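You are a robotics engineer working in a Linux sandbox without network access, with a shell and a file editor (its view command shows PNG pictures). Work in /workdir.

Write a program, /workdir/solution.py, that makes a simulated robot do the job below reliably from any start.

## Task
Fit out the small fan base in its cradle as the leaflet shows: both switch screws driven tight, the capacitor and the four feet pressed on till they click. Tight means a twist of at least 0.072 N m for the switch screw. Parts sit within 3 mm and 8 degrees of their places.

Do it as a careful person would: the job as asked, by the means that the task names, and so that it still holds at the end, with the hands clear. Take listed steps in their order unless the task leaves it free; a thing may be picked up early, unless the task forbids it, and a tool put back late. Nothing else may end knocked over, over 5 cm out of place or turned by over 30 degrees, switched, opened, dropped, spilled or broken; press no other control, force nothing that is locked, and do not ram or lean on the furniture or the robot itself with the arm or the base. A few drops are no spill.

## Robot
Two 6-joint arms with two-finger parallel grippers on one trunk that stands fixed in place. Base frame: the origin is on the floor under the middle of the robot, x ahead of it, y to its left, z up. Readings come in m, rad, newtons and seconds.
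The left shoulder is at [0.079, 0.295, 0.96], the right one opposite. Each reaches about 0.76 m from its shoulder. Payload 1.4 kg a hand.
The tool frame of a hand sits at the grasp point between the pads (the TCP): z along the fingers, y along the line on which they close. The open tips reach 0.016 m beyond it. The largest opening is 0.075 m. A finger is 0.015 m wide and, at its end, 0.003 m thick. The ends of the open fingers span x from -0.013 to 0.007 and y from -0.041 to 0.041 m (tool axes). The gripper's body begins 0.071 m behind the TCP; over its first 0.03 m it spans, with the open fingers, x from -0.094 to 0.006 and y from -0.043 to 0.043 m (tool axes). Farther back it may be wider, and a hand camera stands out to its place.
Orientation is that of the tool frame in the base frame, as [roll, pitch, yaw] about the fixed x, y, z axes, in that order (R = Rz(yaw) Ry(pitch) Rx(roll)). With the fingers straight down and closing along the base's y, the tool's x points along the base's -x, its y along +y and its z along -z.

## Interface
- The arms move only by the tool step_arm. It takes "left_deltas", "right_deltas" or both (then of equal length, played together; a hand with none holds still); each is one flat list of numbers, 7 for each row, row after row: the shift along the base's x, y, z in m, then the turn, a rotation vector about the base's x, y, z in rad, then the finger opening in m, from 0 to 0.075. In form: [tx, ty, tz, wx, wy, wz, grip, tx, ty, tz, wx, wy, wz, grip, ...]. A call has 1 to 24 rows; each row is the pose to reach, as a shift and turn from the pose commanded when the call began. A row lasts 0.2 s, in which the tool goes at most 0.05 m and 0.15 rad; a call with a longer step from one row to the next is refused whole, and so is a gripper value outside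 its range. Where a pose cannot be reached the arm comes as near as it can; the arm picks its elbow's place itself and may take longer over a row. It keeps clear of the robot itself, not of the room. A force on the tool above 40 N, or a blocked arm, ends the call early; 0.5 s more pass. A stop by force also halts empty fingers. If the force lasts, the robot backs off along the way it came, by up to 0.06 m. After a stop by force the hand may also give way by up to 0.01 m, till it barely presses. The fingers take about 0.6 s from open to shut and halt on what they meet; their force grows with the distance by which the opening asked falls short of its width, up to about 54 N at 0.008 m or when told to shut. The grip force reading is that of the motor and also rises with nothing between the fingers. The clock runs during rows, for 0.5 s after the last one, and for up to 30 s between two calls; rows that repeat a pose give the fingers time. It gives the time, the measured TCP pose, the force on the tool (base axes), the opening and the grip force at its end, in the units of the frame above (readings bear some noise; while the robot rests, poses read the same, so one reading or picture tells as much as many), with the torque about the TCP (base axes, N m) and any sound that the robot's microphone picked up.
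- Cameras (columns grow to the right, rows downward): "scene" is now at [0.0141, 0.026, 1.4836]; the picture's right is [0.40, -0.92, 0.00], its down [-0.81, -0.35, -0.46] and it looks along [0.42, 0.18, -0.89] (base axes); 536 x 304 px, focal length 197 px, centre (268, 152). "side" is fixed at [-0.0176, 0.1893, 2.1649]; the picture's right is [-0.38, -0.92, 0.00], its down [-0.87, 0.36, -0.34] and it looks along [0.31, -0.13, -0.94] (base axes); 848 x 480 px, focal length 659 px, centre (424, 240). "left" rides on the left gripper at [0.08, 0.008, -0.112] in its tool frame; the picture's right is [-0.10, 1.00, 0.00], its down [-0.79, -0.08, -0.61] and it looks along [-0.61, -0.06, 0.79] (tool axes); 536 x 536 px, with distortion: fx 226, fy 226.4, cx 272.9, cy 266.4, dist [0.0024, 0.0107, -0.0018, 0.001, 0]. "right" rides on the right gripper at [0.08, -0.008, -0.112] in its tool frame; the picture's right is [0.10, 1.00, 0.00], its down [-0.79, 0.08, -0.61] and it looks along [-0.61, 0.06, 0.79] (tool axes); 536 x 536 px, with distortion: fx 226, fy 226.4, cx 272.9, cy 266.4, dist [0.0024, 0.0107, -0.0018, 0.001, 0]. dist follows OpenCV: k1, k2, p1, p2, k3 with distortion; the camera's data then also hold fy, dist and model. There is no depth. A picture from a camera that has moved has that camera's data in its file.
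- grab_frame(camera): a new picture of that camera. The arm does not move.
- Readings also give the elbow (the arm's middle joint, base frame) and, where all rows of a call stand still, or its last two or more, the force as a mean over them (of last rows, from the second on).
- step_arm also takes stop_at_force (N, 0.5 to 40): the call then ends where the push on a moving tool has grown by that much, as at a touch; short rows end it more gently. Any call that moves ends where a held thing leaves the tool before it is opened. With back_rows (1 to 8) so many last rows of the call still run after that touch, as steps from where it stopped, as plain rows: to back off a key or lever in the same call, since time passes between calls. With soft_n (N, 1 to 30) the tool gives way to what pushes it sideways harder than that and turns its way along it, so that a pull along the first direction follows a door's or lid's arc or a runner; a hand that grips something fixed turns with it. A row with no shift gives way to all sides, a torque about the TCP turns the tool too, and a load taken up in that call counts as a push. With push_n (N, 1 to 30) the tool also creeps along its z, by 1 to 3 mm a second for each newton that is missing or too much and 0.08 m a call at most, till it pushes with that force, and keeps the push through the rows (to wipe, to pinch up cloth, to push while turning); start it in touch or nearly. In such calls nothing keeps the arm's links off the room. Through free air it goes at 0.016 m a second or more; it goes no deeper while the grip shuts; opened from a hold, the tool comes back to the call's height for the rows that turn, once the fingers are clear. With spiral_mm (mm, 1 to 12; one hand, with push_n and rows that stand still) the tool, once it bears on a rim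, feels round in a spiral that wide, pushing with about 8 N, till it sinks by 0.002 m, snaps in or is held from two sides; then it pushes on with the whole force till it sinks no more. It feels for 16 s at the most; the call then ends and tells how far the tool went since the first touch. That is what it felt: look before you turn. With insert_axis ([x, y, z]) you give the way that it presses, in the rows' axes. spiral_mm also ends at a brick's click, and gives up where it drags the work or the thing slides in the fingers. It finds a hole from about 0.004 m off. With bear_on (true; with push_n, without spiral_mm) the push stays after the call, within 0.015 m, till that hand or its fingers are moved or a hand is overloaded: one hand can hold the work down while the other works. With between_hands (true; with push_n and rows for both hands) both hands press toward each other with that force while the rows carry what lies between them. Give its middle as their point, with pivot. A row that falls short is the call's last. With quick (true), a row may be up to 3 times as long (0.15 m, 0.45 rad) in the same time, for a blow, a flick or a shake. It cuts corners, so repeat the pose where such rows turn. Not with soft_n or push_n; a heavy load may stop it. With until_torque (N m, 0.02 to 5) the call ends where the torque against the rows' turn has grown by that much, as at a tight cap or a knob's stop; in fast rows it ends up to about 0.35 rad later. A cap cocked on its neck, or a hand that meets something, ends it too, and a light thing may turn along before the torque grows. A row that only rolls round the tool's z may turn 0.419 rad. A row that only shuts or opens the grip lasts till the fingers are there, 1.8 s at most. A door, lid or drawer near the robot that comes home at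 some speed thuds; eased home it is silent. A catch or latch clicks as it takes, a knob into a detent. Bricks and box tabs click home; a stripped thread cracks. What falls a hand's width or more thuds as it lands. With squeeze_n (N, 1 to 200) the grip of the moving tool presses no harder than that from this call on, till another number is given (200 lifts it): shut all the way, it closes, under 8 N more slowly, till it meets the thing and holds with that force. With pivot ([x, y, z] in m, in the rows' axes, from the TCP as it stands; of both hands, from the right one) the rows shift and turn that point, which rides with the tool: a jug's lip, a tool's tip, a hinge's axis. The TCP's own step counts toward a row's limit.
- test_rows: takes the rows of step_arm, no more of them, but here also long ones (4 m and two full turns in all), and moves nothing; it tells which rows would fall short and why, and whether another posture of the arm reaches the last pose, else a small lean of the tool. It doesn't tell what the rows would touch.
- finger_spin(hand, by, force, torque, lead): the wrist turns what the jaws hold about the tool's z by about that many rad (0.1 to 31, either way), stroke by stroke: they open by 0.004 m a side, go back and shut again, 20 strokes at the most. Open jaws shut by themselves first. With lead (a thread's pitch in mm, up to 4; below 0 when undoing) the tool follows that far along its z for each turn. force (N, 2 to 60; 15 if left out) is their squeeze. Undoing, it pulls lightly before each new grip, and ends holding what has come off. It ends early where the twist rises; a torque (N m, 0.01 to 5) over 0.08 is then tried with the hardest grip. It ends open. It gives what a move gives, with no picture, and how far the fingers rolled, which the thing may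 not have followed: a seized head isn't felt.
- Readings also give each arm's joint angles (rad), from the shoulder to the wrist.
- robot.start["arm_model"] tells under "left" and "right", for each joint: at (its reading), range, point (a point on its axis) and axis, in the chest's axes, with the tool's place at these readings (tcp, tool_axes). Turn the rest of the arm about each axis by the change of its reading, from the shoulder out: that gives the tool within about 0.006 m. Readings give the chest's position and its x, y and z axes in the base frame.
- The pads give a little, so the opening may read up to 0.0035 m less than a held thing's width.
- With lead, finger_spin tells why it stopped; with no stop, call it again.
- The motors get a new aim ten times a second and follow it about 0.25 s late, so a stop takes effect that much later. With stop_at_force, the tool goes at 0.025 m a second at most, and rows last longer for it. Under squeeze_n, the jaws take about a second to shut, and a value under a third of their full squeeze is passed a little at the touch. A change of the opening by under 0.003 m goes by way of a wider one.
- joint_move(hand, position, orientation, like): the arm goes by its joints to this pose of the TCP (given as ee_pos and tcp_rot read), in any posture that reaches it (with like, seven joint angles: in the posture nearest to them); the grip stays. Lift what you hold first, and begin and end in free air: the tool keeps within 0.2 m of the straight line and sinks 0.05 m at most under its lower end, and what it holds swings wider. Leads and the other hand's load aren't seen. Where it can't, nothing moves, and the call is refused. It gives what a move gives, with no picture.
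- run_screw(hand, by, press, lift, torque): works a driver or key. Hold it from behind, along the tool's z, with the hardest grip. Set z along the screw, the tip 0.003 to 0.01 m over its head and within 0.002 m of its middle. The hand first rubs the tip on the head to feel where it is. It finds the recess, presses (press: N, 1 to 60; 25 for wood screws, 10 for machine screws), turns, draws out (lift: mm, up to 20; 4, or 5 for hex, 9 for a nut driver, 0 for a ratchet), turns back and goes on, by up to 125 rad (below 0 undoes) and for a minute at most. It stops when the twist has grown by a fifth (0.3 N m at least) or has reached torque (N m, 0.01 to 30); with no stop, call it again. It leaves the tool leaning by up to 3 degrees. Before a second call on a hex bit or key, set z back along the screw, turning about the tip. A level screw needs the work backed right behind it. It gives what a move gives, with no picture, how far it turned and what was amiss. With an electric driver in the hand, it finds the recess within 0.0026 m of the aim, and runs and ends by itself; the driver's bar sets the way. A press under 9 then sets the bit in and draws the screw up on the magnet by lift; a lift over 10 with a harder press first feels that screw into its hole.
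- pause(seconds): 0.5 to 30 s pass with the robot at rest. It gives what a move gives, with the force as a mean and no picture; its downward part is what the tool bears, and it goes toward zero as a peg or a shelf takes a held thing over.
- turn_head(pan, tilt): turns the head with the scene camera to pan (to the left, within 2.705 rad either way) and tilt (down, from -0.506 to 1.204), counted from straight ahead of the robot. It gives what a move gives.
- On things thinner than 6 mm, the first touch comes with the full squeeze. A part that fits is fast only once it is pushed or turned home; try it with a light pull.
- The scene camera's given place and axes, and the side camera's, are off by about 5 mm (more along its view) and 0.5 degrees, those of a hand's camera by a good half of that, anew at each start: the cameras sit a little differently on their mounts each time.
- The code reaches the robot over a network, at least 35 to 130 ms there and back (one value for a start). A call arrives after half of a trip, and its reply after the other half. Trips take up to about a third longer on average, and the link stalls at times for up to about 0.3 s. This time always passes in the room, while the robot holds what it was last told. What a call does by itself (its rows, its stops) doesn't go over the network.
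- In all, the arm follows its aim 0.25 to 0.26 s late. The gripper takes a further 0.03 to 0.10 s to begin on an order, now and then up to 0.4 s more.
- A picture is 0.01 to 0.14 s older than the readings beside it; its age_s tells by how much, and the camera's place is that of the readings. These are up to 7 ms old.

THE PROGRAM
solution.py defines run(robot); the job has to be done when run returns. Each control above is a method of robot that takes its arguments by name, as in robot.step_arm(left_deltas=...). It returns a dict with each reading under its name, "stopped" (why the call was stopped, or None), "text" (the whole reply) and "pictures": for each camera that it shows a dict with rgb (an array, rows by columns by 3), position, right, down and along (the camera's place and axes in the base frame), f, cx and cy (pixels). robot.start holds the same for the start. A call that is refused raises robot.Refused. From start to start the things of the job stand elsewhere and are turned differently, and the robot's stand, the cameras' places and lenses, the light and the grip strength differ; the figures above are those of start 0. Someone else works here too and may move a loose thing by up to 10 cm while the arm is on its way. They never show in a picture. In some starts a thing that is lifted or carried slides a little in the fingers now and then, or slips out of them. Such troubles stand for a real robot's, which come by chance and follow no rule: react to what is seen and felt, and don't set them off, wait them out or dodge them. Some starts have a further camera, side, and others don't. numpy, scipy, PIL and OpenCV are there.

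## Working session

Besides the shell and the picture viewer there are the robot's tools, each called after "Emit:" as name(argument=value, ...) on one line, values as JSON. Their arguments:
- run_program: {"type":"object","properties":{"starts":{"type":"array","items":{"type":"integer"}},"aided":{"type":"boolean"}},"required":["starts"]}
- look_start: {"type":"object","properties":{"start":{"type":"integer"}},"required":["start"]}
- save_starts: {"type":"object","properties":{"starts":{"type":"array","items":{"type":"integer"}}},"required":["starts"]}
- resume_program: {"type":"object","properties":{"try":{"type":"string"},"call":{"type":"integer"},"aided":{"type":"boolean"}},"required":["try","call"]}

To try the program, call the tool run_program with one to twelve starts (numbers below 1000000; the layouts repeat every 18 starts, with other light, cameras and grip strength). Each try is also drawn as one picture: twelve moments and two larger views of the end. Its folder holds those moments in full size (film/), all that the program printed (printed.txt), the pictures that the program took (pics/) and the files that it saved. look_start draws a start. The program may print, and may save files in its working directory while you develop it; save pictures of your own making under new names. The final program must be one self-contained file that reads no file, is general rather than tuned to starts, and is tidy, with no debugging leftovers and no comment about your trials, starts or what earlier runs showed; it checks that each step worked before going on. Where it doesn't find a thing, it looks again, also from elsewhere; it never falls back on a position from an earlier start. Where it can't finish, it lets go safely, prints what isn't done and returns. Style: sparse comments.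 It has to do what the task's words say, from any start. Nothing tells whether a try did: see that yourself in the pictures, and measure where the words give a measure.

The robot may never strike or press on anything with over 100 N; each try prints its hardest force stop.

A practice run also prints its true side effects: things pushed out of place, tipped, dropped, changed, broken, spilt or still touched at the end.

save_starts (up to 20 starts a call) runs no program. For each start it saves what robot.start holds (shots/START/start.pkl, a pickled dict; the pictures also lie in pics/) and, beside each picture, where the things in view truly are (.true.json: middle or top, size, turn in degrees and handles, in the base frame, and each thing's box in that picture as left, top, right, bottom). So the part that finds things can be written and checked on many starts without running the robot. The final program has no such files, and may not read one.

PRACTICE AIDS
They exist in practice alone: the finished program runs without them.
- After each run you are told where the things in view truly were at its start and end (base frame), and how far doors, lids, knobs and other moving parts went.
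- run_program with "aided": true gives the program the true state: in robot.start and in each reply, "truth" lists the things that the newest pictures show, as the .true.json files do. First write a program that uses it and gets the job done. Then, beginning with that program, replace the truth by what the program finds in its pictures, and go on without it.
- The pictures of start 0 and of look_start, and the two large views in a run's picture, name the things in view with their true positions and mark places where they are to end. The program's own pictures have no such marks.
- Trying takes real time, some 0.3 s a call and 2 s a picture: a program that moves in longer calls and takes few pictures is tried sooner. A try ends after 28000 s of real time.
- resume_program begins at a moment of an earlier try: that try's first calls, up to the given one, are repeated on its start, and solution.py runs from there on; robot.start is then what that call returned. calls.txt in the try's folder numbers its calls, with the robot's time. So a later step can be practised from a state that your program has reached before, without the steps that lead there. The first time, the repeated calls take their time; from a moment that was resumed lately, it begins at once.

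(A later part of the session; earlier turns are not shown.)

```bash
cd /workdir; cat src/world.py src/plan.py src/handle.py src/kinds.py
```

```text
# ---------------------------------------------------------------- the bench

TRUNK = Shape().prism(rect(300, 400, 0, (-20, 0)), 0, 1600, edges='')
for _y in (-300, 300):
    TRUNK.prism(disc(130, (60, _y), 8), 800, 1010, edges='')
TRUNK.done()
LEAFLET = Shape().prism(rect(300, 520, 0, (310, 0)), 0, 260, rect(120, 520, 0, (400, 0)), edges='').done()


class Thing:
    """T: its pose while it lies somewhere. held: its pose in the tool frame while a hand has it."""

    def __init__(self, name, T, rest):
        self.name, self.kind, self.shape = name, KINDS[name], KINDS[name].shape
        self.T, self.held, self.rest, self.fitted = T, None, rest, False

    @property
    def at(self):
        return apply(self.T, self.kind.middle)


class Bench:
    """What is known to stand where, and the ways round it."""

    def __init__(self, robot):
        self.robot = robot
        self.arms = [Arm(robot, name) for name in HANDS]
        self.rig, self.things, self.ceiling, self.clutter = None, [], TABLE + 0.16, None
        self.rng = np.random.default_rng(0)

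    @property
    def base(self):
        return self.rig.base

    def other(self, arm):
        return self.arms[arm is self.arms[0]]

    def solids(self):
        fixed = [(shape, self.base) for shape in (BASE, CRADLE, LEAFLET)] if self.rig else []
        return fixed + [(t.shape, t.T) for t in self.things if t.T is not None]

    def room(self, arm, tools, balls=None, but=None, alone=False):
        """For each of the tool's poses the least distance of the hand from everything else."""
        tools, balls = np.reshape(tools, (-1, 4, 4)), arm.balls() if balls is None else balls
        if len(tools) > 120:
            return np.concatenate([self.room(arm, tools[k:k + 120], balls, but, alone) for k in range(0, len(tools), 120)])
        pts = (balls[:, :3] @ tools[:, :3, :3].transpose(0, 2, 1) + tools[:, None, :3, 3]).reshape(-1, 3)
        r = np.tile(balls[:, 3], len(tools))
        d = pts[:, 2] - self.ceiling
        solids = [(shape, T) for shape, T in self.solids() if but is None or T is not but.T] + [(TRUNK, np.eye(4))]
        if not alone:
            other = self.other(arm)
            solids += other.solids()
        low, high = pts.min(0), pts.max(0)
        for shape, T in solids:
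            middle, within = apply(T, shape.ball[:3]), shape.ball[3] + 0.04
            if np.linalg.norm(middle - middle.clip(low, high)) < within + 0.05:
                near = np.nonzero(np.einsum('ij,ij->i', pts - middle, pts - middle) < (within + r) ** 2)[0]
                if len(near):
                    d[near] = np.minimum(d[near], shape.depth(apply(inv(T), pts[near])))
        if self.clutter is not None:
            near = pts[:, 2] - r < TABLE + 0.09
            d[near] = np.minimum(d[near], self.clutter.distance(pts[near]))
        return (d - r).reshape(len(tools), -1).min(1)

    def free(self, arm, a, b, margin):
        n = int(abs(b - a).max() / 0.06) + 3
        s = np.linspace(0, 1, n)
        room = self.room(arm, [arm.tool(a + k * (b - a)) for k in s])
        way = np.linalg.norm((arm.tool(a) - arm.tool(b))[:3, 3]) + 0.1 * abs(b - a).max()
        slope = 0.3 * way * (abs(b - a)[[0, 4, 5]].max() > 0.02)
        return (room >= np.minimum(margin, np.minimum(room[0] + slope * s, room[-1] + slope * (1 - s)) - 0.002)).all()

    def raised(self, arm, q, rise):
        T = arm.tool(q)
        inward = unit(np.r_[arm.root[:2] - T[:2, 3], 0])
        for pull in (0, 0.15, 0.3, 0.6):
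            up, room = arm.solve(shifted(T, (EZ + inward * pull) * rise))
            if room > 0:
                return up
        return q

    def route(self, arm, goal, margin=0.025):
        rises = sorted(((a, b) for a in (0, 0.04, 0.08, 0.14) for b in (0, 0.04, 0.08, 0.14)), key=sum)
        for hub in (False, True):
            for a, b in rises:
                way = [self.raised(arm, arm.q, a)] * (a > 0) + [self.raised(arm, goal, b)] * (b > 0) + [goal]
                if hub:
                    middle = (arm.q + goal) / 2
                    way.insert(int(a > 0), np.r_[middle[0], 0.25, 1.3, 1.3, middle[4:]])
                if all(self.free(arm, p, q, margin) for p, q in zip([arm.q] + way, way)):
                    return way
        return None

    def travel(self, arm, goal, grip=None, may_clear=True):
        arm.grip = arm.grip if grip is None else grip
        for _ in range(3):
            way = self.route(arm, goal)
            if way is None and may_clear:
                self.park(self.other(arm))
                way = self.route(arm, goal)
            if way is None:
                raise Trouble('no free way for the %s arm' % arm.name)
            if arm.follow(way):
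                return
            arm.anchor()
        raise Trouble('the %s arm does not get where it is sent' % arm.name)

    def park(self, arm):
        self.travel(arm, np.array([0.95 * arm.side * arm.chain.A[0, 2], -0.1, 1.55, 1.2, math.pi / 2, 0]), may_clear=False)

    # looking

    def outlooks(self, arm, target, distance, spin=None, tilt=None, merit=None):
        """Postures from which the arm's camera sees the point, the best first."""
        n, u = 2500, self.rng.uniform
        heading = math.atan2(*(target - arm.root)[1::-1]) + u(-0.5, 0.5, n) * (spin is None)
        turn = u(-2.2, 2.2, n) if spin is None else spin + u(-0.3, 0.3, n)
        lean = u(-0.3, 1.0, n) if tilt is None else tilt + u(-0.15, 0.15, n)
        R = Rotation.from_euler('ZYZ', np.c_[heading, -lean, turn]).as_matrix() @ DOWN
        aside, far = u(-0.4, 0.4, n), distance / u(0.4, 1, n)
        ray = np.einsum('nij,nj->ni', R, np.c_[u(-0.42, -0.12, n), aside, np.ones(n)])
        ray /= np.linalg.norm(ray, axis=1)[:, None]
        eyes, tools = target - ray * far[:, None], np.tile(np.eye(4), (n, 1, 1))
        tools[:, :3, :3], tools[:, :3, 3] = R, eyes - R @ arm.lens[:3, 3]
        q, room = arm.reach(tools)
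        ok = np.nonzero((room > 0.05) & (ray[:, 2] < -0.3))[0]
        cost = far / distance / (-ray[:, 2] if merit is None else 1) + aside ** 2 + 0.08 * abs(q - arm.q).max(1)
        ok = ok[np.argsort(cost[ok])][:400]
        if len(ok):
            ok = ok[self.room(arm, tools[ok]) > 0.03][:100]
        if merit is not None:
            ok = sorted(ok, key=lambda k: -merit(eyes[k]) / (1 + aside[k] ** 2))
        return [arm.solve(tools[k])[0] for k in ok[:12]]

    def face(self, arm, target, distance, **how):
        for q in self.outlooks(arm, np.asarray(target), distance, **how):
            if self.route(arm, q) is not None:
                self.travel(arm, q)
                return True
        return False

    def look_at(self, arm, target, distance, **how):
        return self.look(arm) if self.face(arm, target, distance, **how) else None

    def dress(self, view):
        view.arm.aim_view(view)
        view.hiders += [(t.shape, t.T, 0.0008) for t in self.things if t.T is not None]
        other = self.other(view.arm)
        view.hiders.append((hand_shape(round(view.beside[1] / MM)), view.beside[0], 0.003))
        for arm, tool in ((view.arm, view.tool), (other, view.beside[0])):
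            if arm.load:
                view.hiders.append((arm.load.shape, tool @ arm.load.held, 0.002))

    def look(self, arm, learn=True):
        """Take a picture; view.base is where the base stands in it, if it shows."""
        view = arm.picture()
        view.beside = self.other(arm).tool(), self.other(arm).gap
        self.dress(view)
        view.base, view.share = None, 0.0
        if len(view.visible(BASE, self.base)) > 150:
            known = sum(s[0] is arm for s in self.rig.sightings) > 3
            fit = fit_edges(BASE, self.base, [view], [0.006] * 3 + [0.02] * 3, (5, 4, 3, 2, 1.5, 1.5)) if known else None
            if fit is None or fit.share < 0.6:
                guess = view.T @ inv(swing_to_match(BASE, self.base, view, 42, (-0.1, -0.05, 0, 0.05, 0.1))) @ self.base
                other = fit_edges(BASE, guess, [view], [0.02] * 3 + [0.1] * 3, (10, 8, 6, 5, 4, 3, 2, 2, 1.5, 1.5))
                fit = other if fit is None or other.share > fit.share + 0.1 else fit
            view.share = fit.share
            if fit.share > 0.5:
                seen = inv(view.T) @ fit.T
                if learn:
                    self.rig.add(view, fit)
                    self.dress(view)
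                view.base, view.info = view.T @ seen, fit.info
        return view

    def find_base(self):
        pan, tilt = self.robot.start['head pan, tilt']
        for turn in (0, 0.4, -0.4, 0.8, -0.8):
            self.robot.turn_head(pan=pan + turn, tilt=tilt)
            view = View(self.robot.grab_frame(camera='scene')['pictures']['scene'])
            hsv = cv2.cvtColor(view.rgb, cv2.COLOR_RGB2HSV)
            teal = (abs(hsv[..., 0] - 92.0) < 9) & (hsv[..., 1] > 90) & (hsv[..., 2] > 30)
            outlines = cv2.findContours(teal.astype(np.uint8), cv2.RETR_EXTERNAL, cv2.CHAIN_APPROX_NONE)[0]
            for outline in sorted(outlines, key=cv2.contourArea, reverse=True)[:3]:
                middle, size, angle = cv2.minAreaRect(view.on_level(outline[:, 0], TABLE + 0.075)[:, :2].astype(np.float32))
                if 0.13 < min(size) < 0.2 and 0.18 < max(size) < 0.25:
                    yaw = math.radians(angle + 90 * (size[0] > size[1]))
                    yaw += math.pi * (np.dot(middle, (math.cos(yaw), math.sin(yaw))) < 0)
                    self.rig = Rig(self.arms, flat(*middle, TABLE, yaw))
                    return
        raise Trouble('the fan base is not in sight')


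# ---------------------------------------------------------------- choosing grips

def grip_costs(bench, arm, thing, T, slack, only=None):
    """For each grip of the thing at the pose T the least cost of having the hand there, and the tool's pose for it."""
    G, width, _ = thing.kind.grips
    tools = T @ thing.kind.turns[:, None] @ G
    cost = np.full(tools.shape[:2], np.inf)
    ok = (abs(tools[..., 2, 1]) < 0.125) & (tools[..., 2, 2] < 0.05) & (True if only is None else only)
    room = np.zeros(ok.shape)
    room[ok] = arm.reach(tools[ok])[1]
    for w in np.unique(width):
        some = (room > 0.01) & (width == w)
        if some.any():
            hand = tools[some]
            clear = bench.room(arm, hand, hand_balls(round((w + slack) / MM), arm.side), but=thing, alone=True)
            eye = hand[:, :3, :3] @ unit(arm.lens[:3, 3])
            cost[some] = np.where(clear < 0.001, np.inf, (np.arccos(-hand[:, 2, 2].clip(-1, 1)) / 0.9) ** 2 + (1 - eye[:, 2]) + 30 * hand[:, 2, 1] ** 2
                                  + 1.5 * np.maximum(0, 1 - room[some] / 0.25) ** 2 + 1.5 * np.maximum(0, 1 - clear / 0.004) ** 2)
    best = cost.argmin(0)
    return cost.min(0), tools[best, np.arange(len(G))]


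def seat_costs(bench, arm, thing, seat):
    """As grip_costs for the part in its seat; where the fingers have no room there, they may let go a little above it."""
    best = None
    for drop in np.linspace(0, seat.drop, 4 if seat.drop else 1):
        cost, tools = grip_costs(bench, arm, thing, shifted(bench.base @ seat.T, EZ * drop), 0.005)
        cost = cost + drop * 120
        if best is None:
            best = [cost, tools, np.zeros(len(cost))]
        else:
            better = cost < best[0]
            best[0][better], best[1][better], best[2][better] = cost[better], tools[better], drop
    return best


def spare_spots(bench, thing):
    """Free places on the bench within easy reach of the left arm, of the right arm and of both."""
    grid = apply(bench.base, [(x, y, 0.004) for x in np.arange(bench.front, 0.1, 0.01) for y in np.arange(-0.42, 0.3, 0.01)])
    ball = np.zeros((1, 4))
    saved, bench.ceiling = bench.ceiling, 0
    free = bench.room(None, [pose(None, p) for p in grid], ball, but=thing, alone=True) - thing.shape.ball[3]
    bench.ceiling = saved
    cramped = 3 * np.maximum(0, 0.03 - free) + 10 * (free < 0.008)
    away = [np.linalg.norm(grid[:, :2] - arm.root[:2], axis=1) for arm in bench.arms]
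    scores = [abs(away[0] - 0.38), abs(away[1] - 0.38), np.maximum(*away)]
    return [grid[k] for k in {(score + cramped).argmin() for score in scores} if free[k] > 0.008]


class Move:
    """One arm takes the thing by a grip and brings the tool to a pose; the thing lies in the rest, or is in its seat if that is None."""

    def __init__(self, cost, arm, grip, take, put, rest, drop=0.0):
        self.cost, self.arm, self.grip, self.take, self.put, self.rest, self.drop = cost, arm, grip, take, put, rest, drop


def next_move(bench, thing, seat):
    """The first move of the cheapest way to the seat, which may lead over up to three spare places."""
    own = thing.kind.grips[2]
    here = [grip_costs(bench, arm, thing, thing.T, 0.009) for arm in bench.arms]
    there = [seat_costs(bench, arm, thing, seat) for arm in bench.arms]
    start, goal = np.array([h[0] for h in here]) + own, np.array([t[0] for t in there])
    a, g = np.unravel_index((start + goal).argmin(), start.shape)
    best = Move((start + goal)[a, g], bench.arms[a], g, here[a][1][g], there[a][1][g], None, there[a][2][g])
    if best.cost > 6 and np.isfinite(start).any():
        stops = []
        for spot in spare_spots(bench, thing):
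            for index, rest in enumerate(thing.kind.rests[:None if thing.rest else 1]):
                period = 2 * math.pi / (len(thing.kind.turns) if abs(rest[2, 2]) > 0.99 else 1)
                for yaw in np.arange(0, period - 1e-6, math.pi / 6):
                    both = [grip_costs(bench, arm, thing, flat(spot[0], spot[1], TABLE, yaw) @ rest, 0.009) for arm in bench.arms]
                    stops.append((np.array([b[0] for b in both]), [b[1] for b in both], index))
        costs = np.array([s[0].ravel() for s in stops]).reshape(len(stops), start.size)
        fare = np.tile(own, 2) + 1.5
        onward = (costs + goal.ravel() + fare).min(1)
        links = np.array([(costs + row + fare).min(1) for row in costs]).reshape(len(stops), len(stops))
        for _ in range(2 if stops else 0):
            onward = np.minimum(onward, (links + onward).min(1))
        total = costs + start.ravel() + onward[:, None]
        if stops and total.min() < best.cost:
            k, a, g = np.unravel_index(total.argmin(), (len(stops),) + start.shape)
            best = Move(total.min(), bench.arms[a], g, here[a][1][g], stops[k][1][a][g], stops[k][2])
    best.dbg = start.min(1), goal.min(1)
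    return best if np.isfinite(best.cost) else None


class Seat:
    """A part's place in the base. depth: how far it goes down after it first meets something. drop: how high it may be let go."""

    def __init__(self, name, x, y, z, depth, drop=0.0, push=0.0):
        self.name, self.T, self.depth, self.drop, self.push = name, flat(x * MM, y * MM, z * MM), depth * MM, drop * MM, push


SEATS = ([Seat(colour + ' key', -34, y, FLOOR - 12.5, 12.5, 4) for colour, y in (('red', 33), ('white', 11), ('yellow', -11), ('blue', -33))]
< truncated lines 291-309 >
...w.odd.shape, np.uint8), thing.shape, T)
    y, x = np.nonzero(cv2.erode(mask, np.ones((3, 3))))
    pts = view.on_level(np.c_[x, y], apply(T, thing.kind.middle)[2]) if len(x) else np.zeros((0, 3))
    ok = ~view.hidden(pts[::3], but=thing.T)
    return np.mean((view.odd & np.isin(view.colour, FAMILY[thing.kind.colour]))[y, x][::3][ok]) if ok.sum() > 3 else 0.0


def confirm(bench, view, thing):
    """Correct the thing's pose by a close picture; False if it is not there."""
    sort_colours(view)
    view.hiders = [h for h in view.hiders if h[1] is not thing.T] + [(BASE, bench.base, 0), (CRADLE, bench.base, 0)]
    stiff, best = lying(thing.kind, thing.T, 0.0025, 0.08), None
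    for dx, dy in ((0, 0), (3, 0), (-3, 0), (0, 3), (0, -3)):
        fit = fit_edges(thing.shape, shifted(thing.T, (dx * MM, dy * MM, 0)), [view], stiff, (5, 4, 3, 2, 1.5, 1.5), thing.T)
        best = fit if best is None or fit.share > best.share + 0.02 else best
    seen = presence(view, thing, best.T)
    say('confirm', thing.name, 'share %.2f presence %.2f' % (best.share, seen), (best.T - thing.T)[:3, 3] * 1e3, pic=(view, thing.shape, best.T))
    if best.share > 0.45 and seen > 0.5:
        thing.T = best.T
        return True
    return False


def take(bench, move, thing):
    arm, G, width = move.arm, thing.kind.grips[0][move.grip], thing.kind.grips[1][move.grip]
    tool = move.take
    for slack in (0.02, 0.016, 0.012, 0.009):
        balls = hand_balls(round((width + slack) / MM), arm.side)
        if bench.room(arm, tool, balls, but=thing, alone=True)[0] > 0.003:
            break
    back = max((unit(-tool[:3, 2] + EZ * k) for k in (0.3, 1, 5)),
               key=lambda d: min(0.006, bench.room(arm, [shifted(tool, d * s) for s in (0.01, 0.02, 0.035)], balls, but=thing, alone=True).min()))
    bench.travel(arm, arm.solve(shifted(tool, back * 0.035))[0], width + slack)
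    arm.glide(shifted(tool, back * 0.025))
    if not confirm(bench, bench.look(arm, learn=False), thing):
        recover(bench, thing, thing.at)
        return False
    lies = nearest_turn(thing.kind, thing.T, tool @ inv(G))
    tool = lies @ G
    off = arm.glide(shifted(tool, back * 0.004))
    off = arm.glide(tool)
    slip = untwist(inv(tool) @ arm.tool()) * (1, 0, 1, 0, 1, 0)
    arm.fingers(0)
    say('take', thing.name, arm.name, 'off %.1f' % (off * 1e3), slip * 1e3, 'gap %.1f of %.1f' % (arm.gap * 1e3, width * 1e3), arm.reply[arm.name + '_grasp_force'])
    if not -0.005 < arm.gap - width < 0.002:
        arm.fingers(width + slack)
        arm.follow([arm.solve(shifted(tool, back * 0.035))[0]])
        return False
    thing.held, thing.T, arm.load = inv(G @ twist(slip)), None, thing
    arm.follow([arm.solve(shifted(tool, EZ * 0.008))[0], bench.raised(arm, arm.q, 0.035)], pace=0.5)
    return True


def in_hand(thing):
    """How firmly the pads fix the held thing's pose, for fit_edges."""
    A = adjoint(pose(None, (0, 0, -0.01)) @ thing.held)
    stiff = A.T @ np.diag(1 / np.square([0.0025, 0.0005, 0.0025, 0.02, 0.08, 0.02 + 0.2 * thing.kind.round])) @ A
    stiff[5, 5] += 1e6 * thing.kind.round
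    return stiff


def gauge(bench, arm, watcher, base):
    """Pictures from both hands tell how the thing is held and where the base stands as this arm reckons it."""
    thing, views = arm.load, [bench.look(a, learn=False) for a in (arm, watcher) if a is not None]
    start, tool = thing.held, arm.tool()
    centre = pose(None, (tool @ start)[:3, 3])
    H0 = block_diag(in_hand(thing), np.diag(1 / np.square([0.002] * 3 + [0.006] * 3)), np.diag(1 / np.square([0.003] * 3 + [0.015] * 3)))
    P = tool @ start
    maps = [(np.eye(6, 18), np.eye(6, 18, 6)), (np.c_[np.eye(6), np.zeros((6, 6)), adjoint(inv(P) @ centre)],
                                                np.c_[np.zeros((6, 6)), np.eye(6), adjoint(inv(base) @ centre)])]
    H1, g1 = H0.copy(), np.zeros(18)
    for view, (_, J) in zip(views, maps):
        view.hiders = [h for h in view.hiders if h[0] is not thing.shape or any(h[1] is t.T for t in bench.things)] + [(BASE, bench.base, 0)]
        if view.base is not None:
            H1 += J.T @ view.info @ J / 4
            g1 += J.T @ view.info @ untwist(inv(base) @ view.base) / 4
    x, loose = np.linalg.solve(H1, g1), np.linalg.inv(H1)
    for reaches in ((6, 4, 3, 2), (3, 2, 1.5), (2, 1.5, 1.5)):
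        H, g, shares = H1.copy(), g1.copy(), []
        for view, (J, _) in zip(views, maps):
            stiff = np.linalg.inv(J @ loose @ J.T)
            fit = fit_edges(thing.shape, P @ twist(J @ x), [view], stiff, reaches)
            shares.append(fit.share)
            if fit.share > 0.35:
                H += J.T @ fit.info @ J / 4
                g += J.T @ ((fit.info + stiff) @ untwist(inv(P) @ fit.T) - stiff @ J @ x) / 4
        x = np.linalg.solve(H, g)
    thing.held = start @ twist(x[:6])
    sd = np.sqrt(np.diag(np.linalg.inv(H)))
    say('gauge', np.array(shares), 'base', np.array([v.share for v in views]), 'part', x[:6] * 1e3, 'base', x[6:12] * 1e3, 'sd', sd[:3] * 1e3,
        pic=[(v, thing.shape, P @ twist(J @ x)) for v, (J, _) in zip(views, maps)])
    return base @ twist(x[6:12]), max(shares)


def watch(bench, arm):
    """Bring the free hand's camera to where it sees the other hand's load from the side."""
    thing, watcher, tool = arm.load, bench.other(arm), arm.tool()
    T = tool @ thing.held
    target = apply(T, thing.kind.middle)
    sight = unit(apply(tool, arm.lens[:3, 3]) - target)
    hiders = [(hand_shape(round(arm.gap / MM)), inv(tool)), (BASE, inv(bench.base))]

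    def merit(eye):
        pts = apply(T, thing.shape.P[thing.shape.seen(apply(inv(T), eye))][::2])
        for shape, back in hiders:
            pts = pts[~shape.blocks(apply(back, pts), apply(back, eye), 0.001)]
        return len(pts) * (1 - (unit(eye - target) @ sight) ** 2) / max(np.linalg.norm(eye - target), 0.16) ** 2

    return watcher if bench.face(watcher, target, 0.17, merit=merit) else None


def release(bench, arm, width):
    thing = arm.load
    arm.fingers(width + 0.006)
    thing.T, thing.held, arm.load = arm.tool() @ thing.held, None, None
    arm.follow([arm.solve(shifted(arm.tool(), EZ * 0.01))[0], bench.raised(arm, arm.q, 0.035)], pace=0.5)


def set_down(bench, move, thing):
    arm, G, width = move.arm, thing.kind.grips[0][move.grip], thing.kind.grips[1][move.grip]
    goal = move.put @ inv(G)
    bench.travel(arm, arm.solve(shifted(move.put, EZ * 0.025))[0])
    arm.glide(shifted(goal, EZ * 0.004) @ inv(thing.held))
    off = arm.glide(shifted(goal, -EZ * 0.002) @ inv(thing.held), learn=False)
    say('set down', (arm.tool() @ thing.held - goal)[:3, 3] * 1e3)
    release(bench, arm, width)
    thing.T, thing.rest = goal, move.rest


def insert(bench, move, thing, seat):
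    arm, G, width = move.arm, thing.kind.grips[0][move.grip], thing.kind.grips[1][move.grip]
    hover = shifted(move.put, EZ * (seat.depth - move.drop + 0.008))
    bench.travel(arm, arm.solve(shifted(hover, EZ * 0.01))[0])
    arm.glide(hover)
    watcher, base = watch(bench, arm), bench.base
    for attempt in range(4):
        base, share = gauge(bench, arm, watcher, base)
        goal = nearest_turn(thing.kind, base @ seat.T, move.put @ inv(G))

        def at(height):
            return shifted(goal, EZ * height) @ inv(thing.held)

        def error():
            return untwist(inv(goal) @ arm.tool() @ thing.held)

        for _ in range(4):
            arm.glide(at(seat.depth + 0.002))
            say('  above', error() * 1e3)
            if np.linalg.norm(error()[:2]) < 0.0005:
                break
        low = max(seat.depth - 0.007, move.drop - 0.003, -0.003)
        arm.shake([arm.solve(at(h))[0] for h in (seat.depth + 0.002, low, low)], [1.2] * 11)
        say('  in', error() * 1e3, arm.reply[arm.name + '_wrist_force'])
        if error()[2] < max(seat.depth - 0.003, seat.depth / 2, move.drop + 0.001) or attempt == 2:
            break
        arm.glide(at(seat.depth + 0.004), learn=False)
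    else:
        return False
    q = arm.solve(at(move.drop))[0]
    text = arm.shake([arm.q, q, arm.pushing(q, -EZ * 4 * (not move.drop))], [1.2] * 9)
    say('  seat', error() * 1e3, arm.reply[arm.name + '_wrist_force'])
    for force in (8, 16, 24, 32)[:4 * (seat.push > 0)]:
        text = arm.shake([arm.pushing(q, -EZ * force)], [1.0] * 4)
        say('  push', force, error() * 1e3, (arm.aim - arm.q) * 1e3, arm.reply[arm.name + '_wrist_force'])
        if 'click' in text:
            break
    arm.shake([arm.q], [1.0] * 4)
    release(bench, arm, width)
    thing.T, thing.fitted = bench.base @ seat.T, True
    view = bench.look(arm, learn=False)
    say('left it', tru(thing.name.split()[0], thing.at), pic=(view, thing.shape, (bench.base if view.base is None else view.base) @ seat.T))
    return True


def fit_part(bench, seat):
    loose = [t for t in bench.things if t.name == seat.name and not t.fitted]
    thing = min(loose, key=lambda t: np.linalg.norm(t.at - apply(bench.base, seat.T[:3, 3])))
    for _ in range(6):
        move = next_move(bench, thing, seat)
        if move is None:
            raise Trouble('no grip for the ' + thing.name)
        say('move', thing.name, move.arm.name, 'cost %.1f' % move.cost, 'tilt', np.degrees(np.arccos([-move.take[2, 2], -move.put[2, 2]])), move.rest, move.drop)
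        if not take(bench, move, thing):
            continue
        if move.rest is not None:
            set_down(bench, move, thing)
        elif insert(bench, move, thing, seat):
            return
        else:
            break
    raise Trouble('the %s is not in' % thing.name)


# ---------------------------------------------------------------- how the parts look, lie and can be held

BENCH, MAT, GREY, RED, YELLOW, BLUE, GREEN, WOOD, TEAL = range(9)
# log(red / green) and log(blue / green) of each colour, less those of the bench top
HUES = np.array([[0, 0], [-0.3, 0.09], [-0.085, 0.17], [0.6, 0.2], [0.08, -0.6], [-0.4, 0.65], [-0.45, -0.22], [0.18, -0.1], [-0.8, 0.32]])


class Kind:
    """holds: (middle, closing axis, width, half the size of the faces held, cost). turns: how many turns about z leave it the same."""

    def __init__(self, shape, colour, shade, turns, holds=(), depths=(), tips=()):
        self.shape, self.colour, self.shade, self.holds, self.depths = shape, colour, shade, holds, depths
        self.turns = np.array([flat(0, 0, 0, 2 * math.pi * k / turns) for k in range(turns)])
        self.round = turns > 4
        self.middle = (shape.hull.max(0) + shape.hull.min(0)) / 2
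        self.rests = [self.resting(rot(np.radians(tip))) for tip in ((0, 0, 0), *tips)]
        self.blob, self.give = shape.hull[ConvexHull(shape.hull).vertices], np.array([1.0, 0.015])

    def off_shade(self, shade):
        return max(0, abs(shade - self.shade) - 0.22) if self.colour == GREY else 0

    def resting(self, R):
        at = R @ self.middle
        return pose(R, (-at[0], -at[1], -(self.shape.hull @ R[2]).min()))

    def grips(self):
        """The tool's poses in the part's frame, with the width held and a cost."""
        found, grid = [], np.array([(u, v) for u in np.linspace(-1, 1, 9) for v in np.linspace(-1, 1, 9)])
        for point, axis, width, size, cost in self.holds:
            balls, hand = hand_balls(round(width + 2), 0), hand_shape(round(width + 2))
            up = EZ if axis[2] == 0 else EY
            along = np.cross(axis, up)
            face = grid * size @ np.array([along, up])
            for angle in np.radians(np.arange(0, 360, 6)):
                z = rot(axis * angle) @ -up
                R = np.c_[np.cross(axis, z), axis, z]
                for aside, depth in ((a, d) for a in (-3, 0.7, 4) for d in self.depths):
                    at = np.array([aside - max(depth, 0) / 3, 0, 16 - depth])
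                    inside = pad_overlap((face @ R + at)[:, ::2])
                    G = pose(R, (np.array(point) - R @ at) * MM)
                    if inside.max() > 1.9 and (self.shape.depth(apply(G, balls[:, :3])) - balls[:, 3]).min() > 0.0005 \
                            and hand.depth(apply(inv(G), self.shape.skin)).min() > 0:
                        offset = np.average(face @ along, weights=inside.clip(0))
                        found.append((G, width * MM, cost + 2.5 * max(0, 1 - inside.max() / 5.5) ** 2 + (offset / 6) ** 2))
        return [np.array(column) for column in zip(*found)]


def flat_holds(point, width, size):
    return [(point, EZ * k, width, size, 1) for k in (-1, 1)]


SIDES = [(90, 0, 0), (0, 90, 0), (180, 0, 0)]
KEY = key_shape()
KEY_HOLDS = [((0, 0, 20.2), EY, 11.7, (6.8, 5.7), 0), ((0, 0, 20.2), EX, 13.7, (5.8, 5.7), 0),
             ((0, 0, 7), EY, 16.2, (10, 5.5), 1), ((0, 0, 7), EX, 20.2, (8, 5.5), 1)]
KEY_TIPS = [(83, 0, 0), (105, 0, 0), (0, 83, 0), (0, 109, 0), (180, 0, 0)]
KINDS = {name + ' key': Kind(KEY, colour, 0, 2, KEY_HOLDS, (-3, -1, 1, 3), KEY_TIPS)
         for name, colour in (('red', RED), ('white', GREY), ('yellow', YELLOW), ('blue', BLUE))}
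KINDS.update({
    'switch': Kind(switch_shape(), GREY, -0.7, 2, [((0, y, 8), EX, 27.3, (9, 7.6), abs(y) / 40) for y in (0, -18, 18, -35, 35)]
                   + flat_holds((8, 0, 7.8), 15.6, (5, 15)), (-2, 1, 4), [(0, 90, 0), (0, 155, 0)]),
    'screw': Kind(SCREW, GREY, -0.15, 24, [((0, 0, 13.2), EY, 9, (0, 1.1), 0)], (1, 2, 3.5, 5), [(0, 80, 0), (0, 180, 0)]),
    'capacitor': Kind(capacitor_shape(), GREY, 0.1, 2, [((0, 0, 14.5), EX, 24, (15, 0), 0), ((0, 0, 16), EY, 42, (7, 8), 0)],
                      (-2, 1, 4, 6), [(0, 102, 0)]),
    'terminal': Kind(terminal_shape(), GREEN, 0, 2, [((0, 0, 7), EY, 32, (5.7, 6.8), 0), ((0, 0, 7), EX, 15.9, (13.8, 6.8), 0)]
                     + flat_holds((0, 0, 7.4), 14.8, (5, 13)), (-3, 0, 3), SIDES),
    'weight': Kind(weight_shape(), GREY, -0.6, 2, [((0, 0, 9), EY, 44, (12.8, 9), 0), ((0, 0, 9), EX, 34, (17.8, 9), 0)]
                   + flat_holds((0, 0, 9), 18, (17, 22)), (-5, -2, 2), SIDES[:2]),
    'grommet': Kind(grommet_shape(), GREY, -1.1, 2, [((0, 0, 7.3), EX, 13.3, (11, 7.3), 0), ((0, 0, 7.3), EY, 22, (6.6, 7.3), 0)]
                    + flat_holds((0, 0, 7.3), 14.6, (6.6, 11)), (-4, -2, 0, 3), SIDES),
    'plate': Kind(plate_shape(), GREY, -0.7, 2, [((0, 0, 7.8), EX, 12, (20, 4.6), 0), ((0, 0, 7.8), EY, 40, (6, 4.6), 0.3)], (-2, -0.5, 1, 2.5)),
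    'foot': Kind(FOOT, GREY, -0.2, 24, [((0, 0, 16.2), EY, 20, (0, 4.7), 0)], (-2, -0.5, 1, 2.5, 6), [(0, 58.7, 0), (0, 90, 0), (0, 180, 0)]),
    'driver': Kind(DRIVER, YELLOW, 0, 24, [((0, 0, z), EY, 23, (0, 12), 0) for z in (115, 95)], (12,), [(0, 96, 0)]),
    'parts block': Kind(PARTS_BLOCK, WOOD, 0, 2),
    'tool block': Kind(TOOL_BLOCK, WOOD, 0, 4),
})
KINDS['driver'].blob, KINDS['driver'].give = DRIVER.hull[DRIVER.hull[:, 2] > 0.054], np.array([1.0, 0.04])
KINDS['driver'].rests[0][2, 3] = 0.0055
KINDS['plate'].rests[0][2, 3], KINDS['plate'].give = 0.010, np.array([4.0, 0.08])
NUMBER = {'screw': 2, 'foot': 4}
```

```bash
cd /workdir; cat src/devlog.py tmp/e.py tmp/e3.py tmp/st.py build.sh resume.sh; cat src/hand.py src/parts.py
```

```text
import pickle, time, traceback, os, base64, zlib
np.set_printoptions(precision=1, suppress=True, linewidth=200)
SPY = None
class Spy:
    def __init__(s, robot):
        global SPY
        SPY = s
        s._r = robot; s.start = robot.start; s.Refused = robot.Refused; s.calls = []; s.n = 0; s.t = 0; s.truth = None; s.log = open('log.txt', 'w'); s.pics = 0
    def __getattr__(s, k):
        f = getattr(s._r, k)
        def g(**kw):
            s.n += 1
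            o = f(**kw); s.t = o.get('t', s.t)
            if o.get('truth') is not None: s.truth = o['truth']
            s.pics += k == 'grab_frame'
            if o.get('stopped') or extra(o.get('text', '')) and k != 'grab_frame': say('  !!', k, extra(o['text'])[:300])
            s.calls.append((k, kw, {a: ({c: {x: y for x, y in p.items() if x != 'rgb'} for c, p in b.items()} if a == 'pictures' else b) for a, b in o.items()}))
            return o
        return g
def extra(text):
    return ' | '.join(l for l in text.split('\n') if l and not l.startswith(('left', 'right', 'chest', 'head', 't:', 'stops so far')))
def draw(v, shape, T, size=300):
    uv = v.project(apply(T, shape.hull)); lo, hi = uv.min(0), uv.max(0); c = (lo + hi) / 2; r = min(max(hi - lo) / 2 * 1.25 + 14, 270); k = size / (2 * r)
    M = np.array([[k, 0, k * (0.5 - c[0] + r) - 0.5], [0, k, k * (0.5 - c[1] + r) - 0.5]])
    im = cv2.warpAffine(v.rgb, M, (size, size), flags=cv2.INTER_CUBIC).astype(np.float32)
    im = (255 * np.clip(im / max(np.percentile(im, 99.5), 1), 0, 1) ** 0.8).astype(np.uint8)[..., ::-1].copy()
    idx = v.visible(shape, T)
    if len(idx):
        for p in v.project(apply(T, shape.P[idx])) @ M[:, :2].T + M[:, 2]:
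            cv2.circle(im, (int(p[0] * 16), int(p[1] * 16)), 12, (255, 0, 255), -1, cv2.LINE_AA, 4)
    return im[::-1, ::-1].copy()
def say(*words, pic=None):
    line = '%d %.0fs ' % (SPY.n, SPY.t) + ' '.join(np.array2string(w, precision=2 if abs(w).max() <= 1 else 1) if isinstance(w, np.ndarray) and w.size else str(w) for w in words)
    print(line, file=SPY.log, flush=True)
    for i, p in enumerate([] if pic is None else pic if isinstance(pic, list) else [pic]):
        im = draw(*p); cv2.putText(im, '%d %s' % (SPY.n, words[0]), (3, 14), 0, 0.5, (0, 0, 255), 1)
        cv2.imwrite('dbg_%04d_%d.jpg' % (SPY.n, i), im)
def freeze(bench):
    arms = [{k: v for k, v in a.__dict__.items() if k not in ('robot', 'chain', 'load')} | {'chain': a.chain.__dict__, 'load': bench.things.index(a.load) if a.load else None} for a in bench.arms]
    things = [{k: v for k, v in t.__dict__.items() if k not in ('kind', 'shape')} for t in bench.things]
    rest = {k: v for k, v in bench.__dict__.items() if k not in ('robot', 'arms', 'things', 'rig', 'clutter')}
    sight = [(bench.arms.index(s[0]),) + s[1:] for s in bench.rig.sightings]
    return dict(arms=arms, things=things, rest=rest, sight=sight, base=bench.rig.base, clutter=(bench.clutter.back, np.packbits(bench.clutter.field < 0)), n=SPY.n if SPY else 0)
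def thaw(robot, d):
    W = Bench.__new__(Bench); W.__dict__.update(d['rest']); W.robot = robot; W.things = []; W.arms = []
    for t in d['things']:
        th = Thing(t['name'], None, 0); th.__dict__.update(t); W.things.append(th)
    for a in d['arms']:
        A = Arm.__new__(Arm); A.__dict__.update(a); A.robot = robot; A.chain = Chain.__new__(Chain); A.chain.__dict__.update(a['chain'])
        A.load = None if a['load'] is None else W.things[a['load']]; W.arms.append(A)
    W.rig = Rig(W.arms, d['base']); W.rig.sightings = [(W.arms[s[0]],) + s[1:] for s in d['sight']]
    W.clutter = Clutter.__new__(Clutter); W.clutter.back = d['clutter'][0]
    solid = np.unpackbits(d['clutter'][1])[:np.prod(Clutter.CELLS)].reshape(Clutter.CELLS) > 0
    W.clutter.field = ndimage.distance_transform_edt(~solid).astype(np.float32) * Clutter.STEP - 0.002
    return W
def checkpoint(bench, tag):
    pickle.dump(freeze(bench), open('state_%s.pkl' % tag, 'wb')); say('CHECKPOINT', tag)
def resumed(robot):
    d = pickle.loads(zlib.decompress(base64.b64decode(STATE))); robot.n = d['n']
    return thaw(robot, d)
def finish(robot):
    import resource
    print('calls', robot.n, 'pics', robot.pics, 't', robot.t, 'cpu', round(time.process_time()), 'MB', resource.getrusage(0).ru_maxrss // 1024)
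    pickle.dump(dict(calls=robot.calls, start=robot.start), open('log.pkl', 'wb'))
def trouble():
    say('EXC', traceback.format_exc()[-700:] if not isinstance(sys.exc_info()[1], Trouble) else sys.exc_info()[1])
def tru(name, near=None):
    L = [t for t in SPY.truth or [] if name in t['name'] and 'centre' in t and (name != 'screw' or 'driver' not in t['name'])]
    if near is not None: L = sorted(L, key=lambda t: np.linalg.norm(t['centre'] - near))[:1]
    return [(t['centre'], t['yaw'], t['tilt']) for t in L]
import sys
START = int(os.getcwd().split('start')[-1]) if 'start' in os.getcwd() else 0
def run(robot):
    robot=Spy(robot)
    try:
        W=Bench(robot);survey(W);checkpoint(W,'survey')
        say([(t.name,t.rest) for t in W.things if t.rest],len(W.things),W.base[:2,3]*1e3,[a.sure is not None for a in W.arms])
        for i in [(4,5,6),(7,8,9,10),(11,12,13,14)][START//18]:
            try: fit_part(W,SEATS[i]);checkpoint(W,str(i))
            except Trouble:
                trouble()
                if any(a.load for a in W.arms): break
    except Exception: trouble()
    finish(robot)
def run(robot):
    robot=Spy(robot)
    try:
        W=Bench(robot);A=W.arms
        for a in A: a.anchor()
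        for a,(r,t) in zip(A,[((0.62,0.65),(0.45,0.2)),((0.45,0.2),(0.62,0.65)),((0.54,0.4),(0.36,0.2))][START%3]):
            R=rot(EZ*-0.1*a.side)@rot(-EY*t)@DOWN
            T=pose(R,np.r_[a.root[:2]+r*np.array([math.cos(0.1),-a.side*math.sin(0.1)]),0.96])
            a.follow([a.solve(shifted(T,EZ*0.04))[0],a.solve(T)[0]],0.03)
        def both(seqs,**kw):
            d={}
            for a,seq in zip(A,seqs):
                P=[a.chain.fk(q) for q in seq]
                d[a.name+'_deltas']=np.ravel([np.r_[T[:3,3]-a.sent[:3,3],rotvec(T[:3,:3]@a.sent[:3,:3].T),0.03] for T in P]).tolist();a.sent=P[-1];a.aim=seq[-1]
            o=robot.step_arm(**d,**kw)
            for a in A: a.note(o)
        kind=START//3
        q0=[a.q for a in A];S=np.array([0.4,1,-0.8,0.8,0.7,0.7])
        if kind==0:
            for u in np.r_[0:90:2.5,90:-70:-2.5,-70:60:2.5]*1e-3: both([[q+S*u] for q in q0])
        if kind==1:
            for j in range(6):
                for u in np.r_[0:75:5,75:-60:-5,0]*1e-3: both([[q+S*u*(np.arange(6)==j)]*2 for q in q0])
        if kind==2:
            for rep in range(3):
              for u in np.r_[20:90:5]*1e-3:
                for s in (1,1,-1,-1): both([[a.q+S*u*s]*(1+(rep==1))+[a.q] for a in A],quick=rep==2)
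        if kind==3:
            rng=np.random.default_rng(START);f=[np.array([FRICTION,FRICTION])*0.8 for a in A]
            for trial in range(22):
                goal=[q+rng.normal(0,0.015,6) for q in q0]
                for it in range(7):
                    e=[g-a.q for g,a in zip(goal,A)];old=[a.q for a in A]
                    act=[abs(x)>0.0006 for x in e]
                    both([[np.where(k,g+np.sign(x)*np.where(x>0,ff[0],ff[1]),a.q)]*2 for g,x,ff,a,k in zip(goal,e,f,A,act)])
                    for a,x,ff,k,o in zip(A,e,f,act,old):
                        for j in np.nonzero(k)[0]:
                            i=int(x[j]<0);moved=(a.q-o)[j]*np.sign(x[j])>0.0004
                            ff[i,j]=abs(a.aim-a.q)[j] if moved else abs(a.aim-a.q)[j]+0.001
                    say(trial,it,*[(a.q-g)*1e3 for a,g in zip(A,goal)],np.array([np.linalg.norm((a.chain.fk(a.q)-a.chain.fk(g))[:3,3]) for a,g in zip(A,goal)])*1e3)
    except Exception: trouble()
    finish(robot)
import sys,glob,os
__name__='x'
for f in 'kin shape see parts hand kinds arm world find plan handle screw job devlog'.split():
    if os.path.exists(f'/workdir/src/{f}.py'): exec(open(f'/workdir/src/{f}.py').read())
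def state(run,tag):
    return thaw(None,pickle.load(open(glob.glob(f'/workdir/runs/{run}*/state_{tag}.pkl')[0],'rb')))
def log(run): return pickle.load(open(glob.glob(f'/workdir/runs/{run}*/log.pkl')[0],'rb'))
#!/bin/bash
cd /workdir; cat src/{kin,shape,see,parts,hand,kinds,arm,world}.py $(ls src/{find,plan,handle,screw,job}.py 2>/dev/null) "$@" > solution.py; python -c "import ast;ast.parse(open('solution.py').read())"
#!/bin/bash
# resume.sh state.pkl script.py
cd /workdir; python -c "
import sys,zlib,base64,pickle
b=open('$1','rb').read();print('call',pickle.loads(b)['n'])
open('tmp/state.py','w').write('STATE=%r\n'%base64.b64encode(zlib.compress(b)))"; ./build.sh src/devlog.py tmp/state.py $2


# ---------------------------------------------------------------- the hand

DOWN = np.diag([-1.0, 1, -1])
# height along the tool, front and back edge of the pad, thickness
FINGER = np.array([[-60, 10, -58, 23], [-36, 7.7, -41.9, 15.9], [-6, 4.8, -22.5, 7], [11, 6.3, -10.2, 3.4], [16, 5.75, -4.3, 2.5]])

CAMERA = Shape().prism(rect(36, 36), -28, 10, edges='').prism(rect(20, 90, 0, (0, 45)), -20, 45, edges='').done()
FOREARM = Shape().prism(disc(100, n=8), -50, 350, edges='').done()


def finger_cut(level, y):
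    _, front, back, thick = level
    cut = np.array([[front, 0], [front, thick], [back, min(thick, 4)], [back, 0]])
    return (cut + (0, abs(y)))[::1 if y > 0 else -1] * (1, 1 if y > 0 else -1)


def finger_outline(gap):
    s = Shape(1.5, -np.ones(3))
    for y in (-gap / 2 - 0.3, gap / 2 + 0.3):
        for a, b in zip(FINGER[1:], FINGER[2:]):
            s.prism(finger_cut(a, y), a[0], b[0], finger_cut(b, y), edges='ST' if b[0] == 16 else 'S')
    return s.done()


@functools.lru_cache(None)
def hand_shape(gap):
    s = Shape(1.5).prism(rect(104, 100, 0, (-43, 0)), -210, -68, edges='')
    for y in (-gap / 2 - 1e-3, gap / 2 + 1e-3):
        s.prism(rect(104, 26, 0, (-43, y + math.copysign(12, y))), -72, -58, edges='')
        for a, b in zip(FINGER, FINGER[1:]):
            s.prism(finger_cut(a, y), a[0], b[0], finger_cut(b, y), edges='')
    return s.done()


@functools.lru_cache(None)
def hand_balls(gap, side):
    """The hand as balls (x, y, z, radius) in the tool frame."""
    out = []
    for i, z in enumerate(np.r_[16:-14:-3, -14:-61:-4.6]):
        front, back, thick = (np.interp(z, FINGER[:, 0], FINGER[:, k]) for k in (1, 2, 3))
        cut = [(front, 0), (front, thick), (back, min(thick, 4))] + [(back, 0), ((front + back) / 2, thick / 2 + 1.2)] * (i % 3 == 0)
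        out += [(x, k * (gap / 2 + y), z, 0) for x, y in cut for k in (-1, 1)]
    out += [(x, y, -80, 10) for x in (-84, -58, -30, -2) for y in np.linspace(-1, 1, 5) * max(33, gap / 2 + 15)]
    out += [(-44, 0, -120, 36), (-44, 0, -160, 42), (-44, 0, -200, 45), (86, 8 * side, -120, 18)]
    out += [(x, x / 10 * side, -103 - x / 5, 8) for x in (15, 30, 45, 60)]
    return np.array(out, float) * MM


def pad_overlap(xz):
    """How far the points lie inside the pad's outline."""
    x, z = xz.T
    return np.min([16 - z, np.interp(z, FINGER[:, 0], FINGER[:, 1]) - x, (x - np.interp(z, FINGER[:, 0], FINGER[:, 2])) * 0.8, z + 14], 0)


# ---------------------------------------------------------------- the things of the job

TABLE = 0.74
FLOOR, BOSS, POST, RIM = 39.0, 53.35, 76.75, 80.0
POSTS = [(x, y) for x in (56, -56) for y in (81, -81)]


def base_shape():
    s = Shape(3.0, np.array([-0.8, 1, 1]))
    outer, inner = rect(150, 200, 24.6), rect(144.6, 194.6, 21.9)
    s.prism(outer, 36, RIM, edges='t', solid=False).prism(inner, FLOOR, RIM, edges='t', solid=False, inward=True)
    s.rows = [r for r in s.rows if r[0] < 0.06 or abs(r[1]) > 0.01]
    for k in range(len(outer)):
        s.prism(np.array([inner[k - 1], outer[k - 1], outer[k], inner[k]]), 36, RIM, edges='')
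    s.step = 2.0
    for at in POSTS:
        s.prism(disc(14, at), FLOOR, POST, edges='t').mark(disc(6.3, at, 12), POST)
    for y in (-1, 1):
        s.prism(rect(14, 23.1, 3.3, (-34, y * 56.4)), FLOOR, BOSS, edges='t').mark(disc(4.85, (-34, y * 61), 12), BOSS)
    for y in (-33, -11, 11, 33):
        s.mark(rect(20.35, 16.3, 0, (-34, y)), FLOOR)
    return s.mark(disc(23.35, (44, 0), 24), FLOOR).done()


def holes(s, d, y, z):
    return s.mark(disc(d, (0, y), 12), z).mark(disc(d, (0, -y), 12), z)


def key_shape():
    s = Shape(1.5).prism(rect(20.2, 16.2), 1.5, 12.5, edges='bs').prism(rect(23, 19), 12.5, 14.5)
    return s.prism(rect(13.7, 11.7), 14.5, 26).done()


def switch_shape():
    s = Shape(2).prism(rect(27.3, 91.5), 0.2, 15.6).prism(rect(18.2, 138, 3), 0, 3, edges='tB')
    return holes(holes(s, 5.85, 61, 3), 4.55, 50.5, 3).prism(rect(1.5, 72), 15.6, 22, edges='').done()


def weight_shape():
    return holes(Shape(2).prism(rect(34, 44, 4.2), 0, 18), 5.65, 12, 18).done()


def terminal_shape():
    s = holes(Shape(1.5).prism(rect(15.9, 32, 2.2), 0, 13.8), 4.65, 8, 13.8)
    for at in [(x, y) for x in (-4, 4) for y in (-13, 0, 13)]:
        s.mark(disc(3.55, at, 8), 14.8)
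    return s.done()


def grommet_shape():
    s = Shape(1.5).prism(rect(3.3, 13.8), 4, 14.6, edges='ts')
    for x in (-4.15, 4.15):
        s.prism(rect(5, 22, 0, (x, 0)), 0, 14.6)
    s.rows = [r for r in s.rows if abs(r[0]) > 0.00166 or abs(r[1]) > 0.00689]
    return s.done()


def capacitor_shape():
    s = holes(Shape(2).prism(rect(18, 64, 3.9), 0, 4), 4.6, 27, 4)
    can = disc(24, n=24)
    for side in (-1, 1):
        T = pose(rot(EX * side * math.pi / 2), (0, 0, 14.5))
        s.prism(can, 0, 20, T=T, edges='S').prism(can, 20, 21, disc(22, n=24), T=T, edges='tB')
        for y in (13.5, 16):
            first = len(s.rows)
            s.prism(disc(24.1, n=24), y - 1, y, T=T, edges='t', solid=False)
            for r in s.rows[first:]:
                r[6:9] = r[9:12]
    return s.done()


def turned(step, profile, n=24):
    """A round thing from (height, diameter) pairs."""
    s = Shape(step)
    for (z0, d0), (z1, d1) in zip(profile, profile[1:]):
        if z1 > z0:
            s.prism(disc(d0, n=n), z0, z1, disc(d1, n=n), edges='tBS' if z1 == profile[-1][0] else 'TBS')
    return s.done()


def plate_shape():
    s = Shape(4).prism(rect(143.2, 193.1, 21), 0, 3.2, edges='TB')
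    s.step = 2
    for at in POSTS:
        s.mark(disc(7.5, at, 12), 3.2)
    return s.prism(rect(12, 40), 3.2, 12.4).done()


def cradle_shape():
    s = Shape().prism(rect(186, 238), 0, 8, edges='').prism(rect(140, 190, 20), 8, FLOOR, edges='')
    for k in (-1, 1):
        s.prism(rect(50, 10, 0, (0, k * 107.5)), 8, 54, edges='')
        for y in (-58, 58):
            s.prism(rect(10, 34, 0, (k * 82.5, y)), 8, 54, edges='')
    for x, y, apart, top in ((18, -47, 27, 48), (6, 8, 8, 49), (18, 55, 12, 52), (-34, 0, 50.5, 62)):
        for k in (-1, 1):
            s.prism(rect(4, 4, 0, (x, y + k * apart)), FLOOR, top, edges='')
    return s.done()


BASE, CRADLE = base_shape(), cradle_shape()
DRIVER = turned(2, [(0, 1.5), (5, 5), (55, 5), (55, 15), (61, 23), (128, 23), (131, 19)], 16)
TOOL_BLOCK = Shape(2).prism(rect(60, 60), 0, 46).mark(disc(7, n=10), 46).done()
PARTS_BLOCK = Shape(4).prism(rect(80, 135), 0, 20).done()
FOOT = turned(1.5, [(0, 6), (11.5, 6), (11.5, 20), (21, 20), (24, 16.5)])
SCREW = turned(1, [(0, 5), (12, 5), (12, 9), (14.3, 9), (16, 7)], 16)
```

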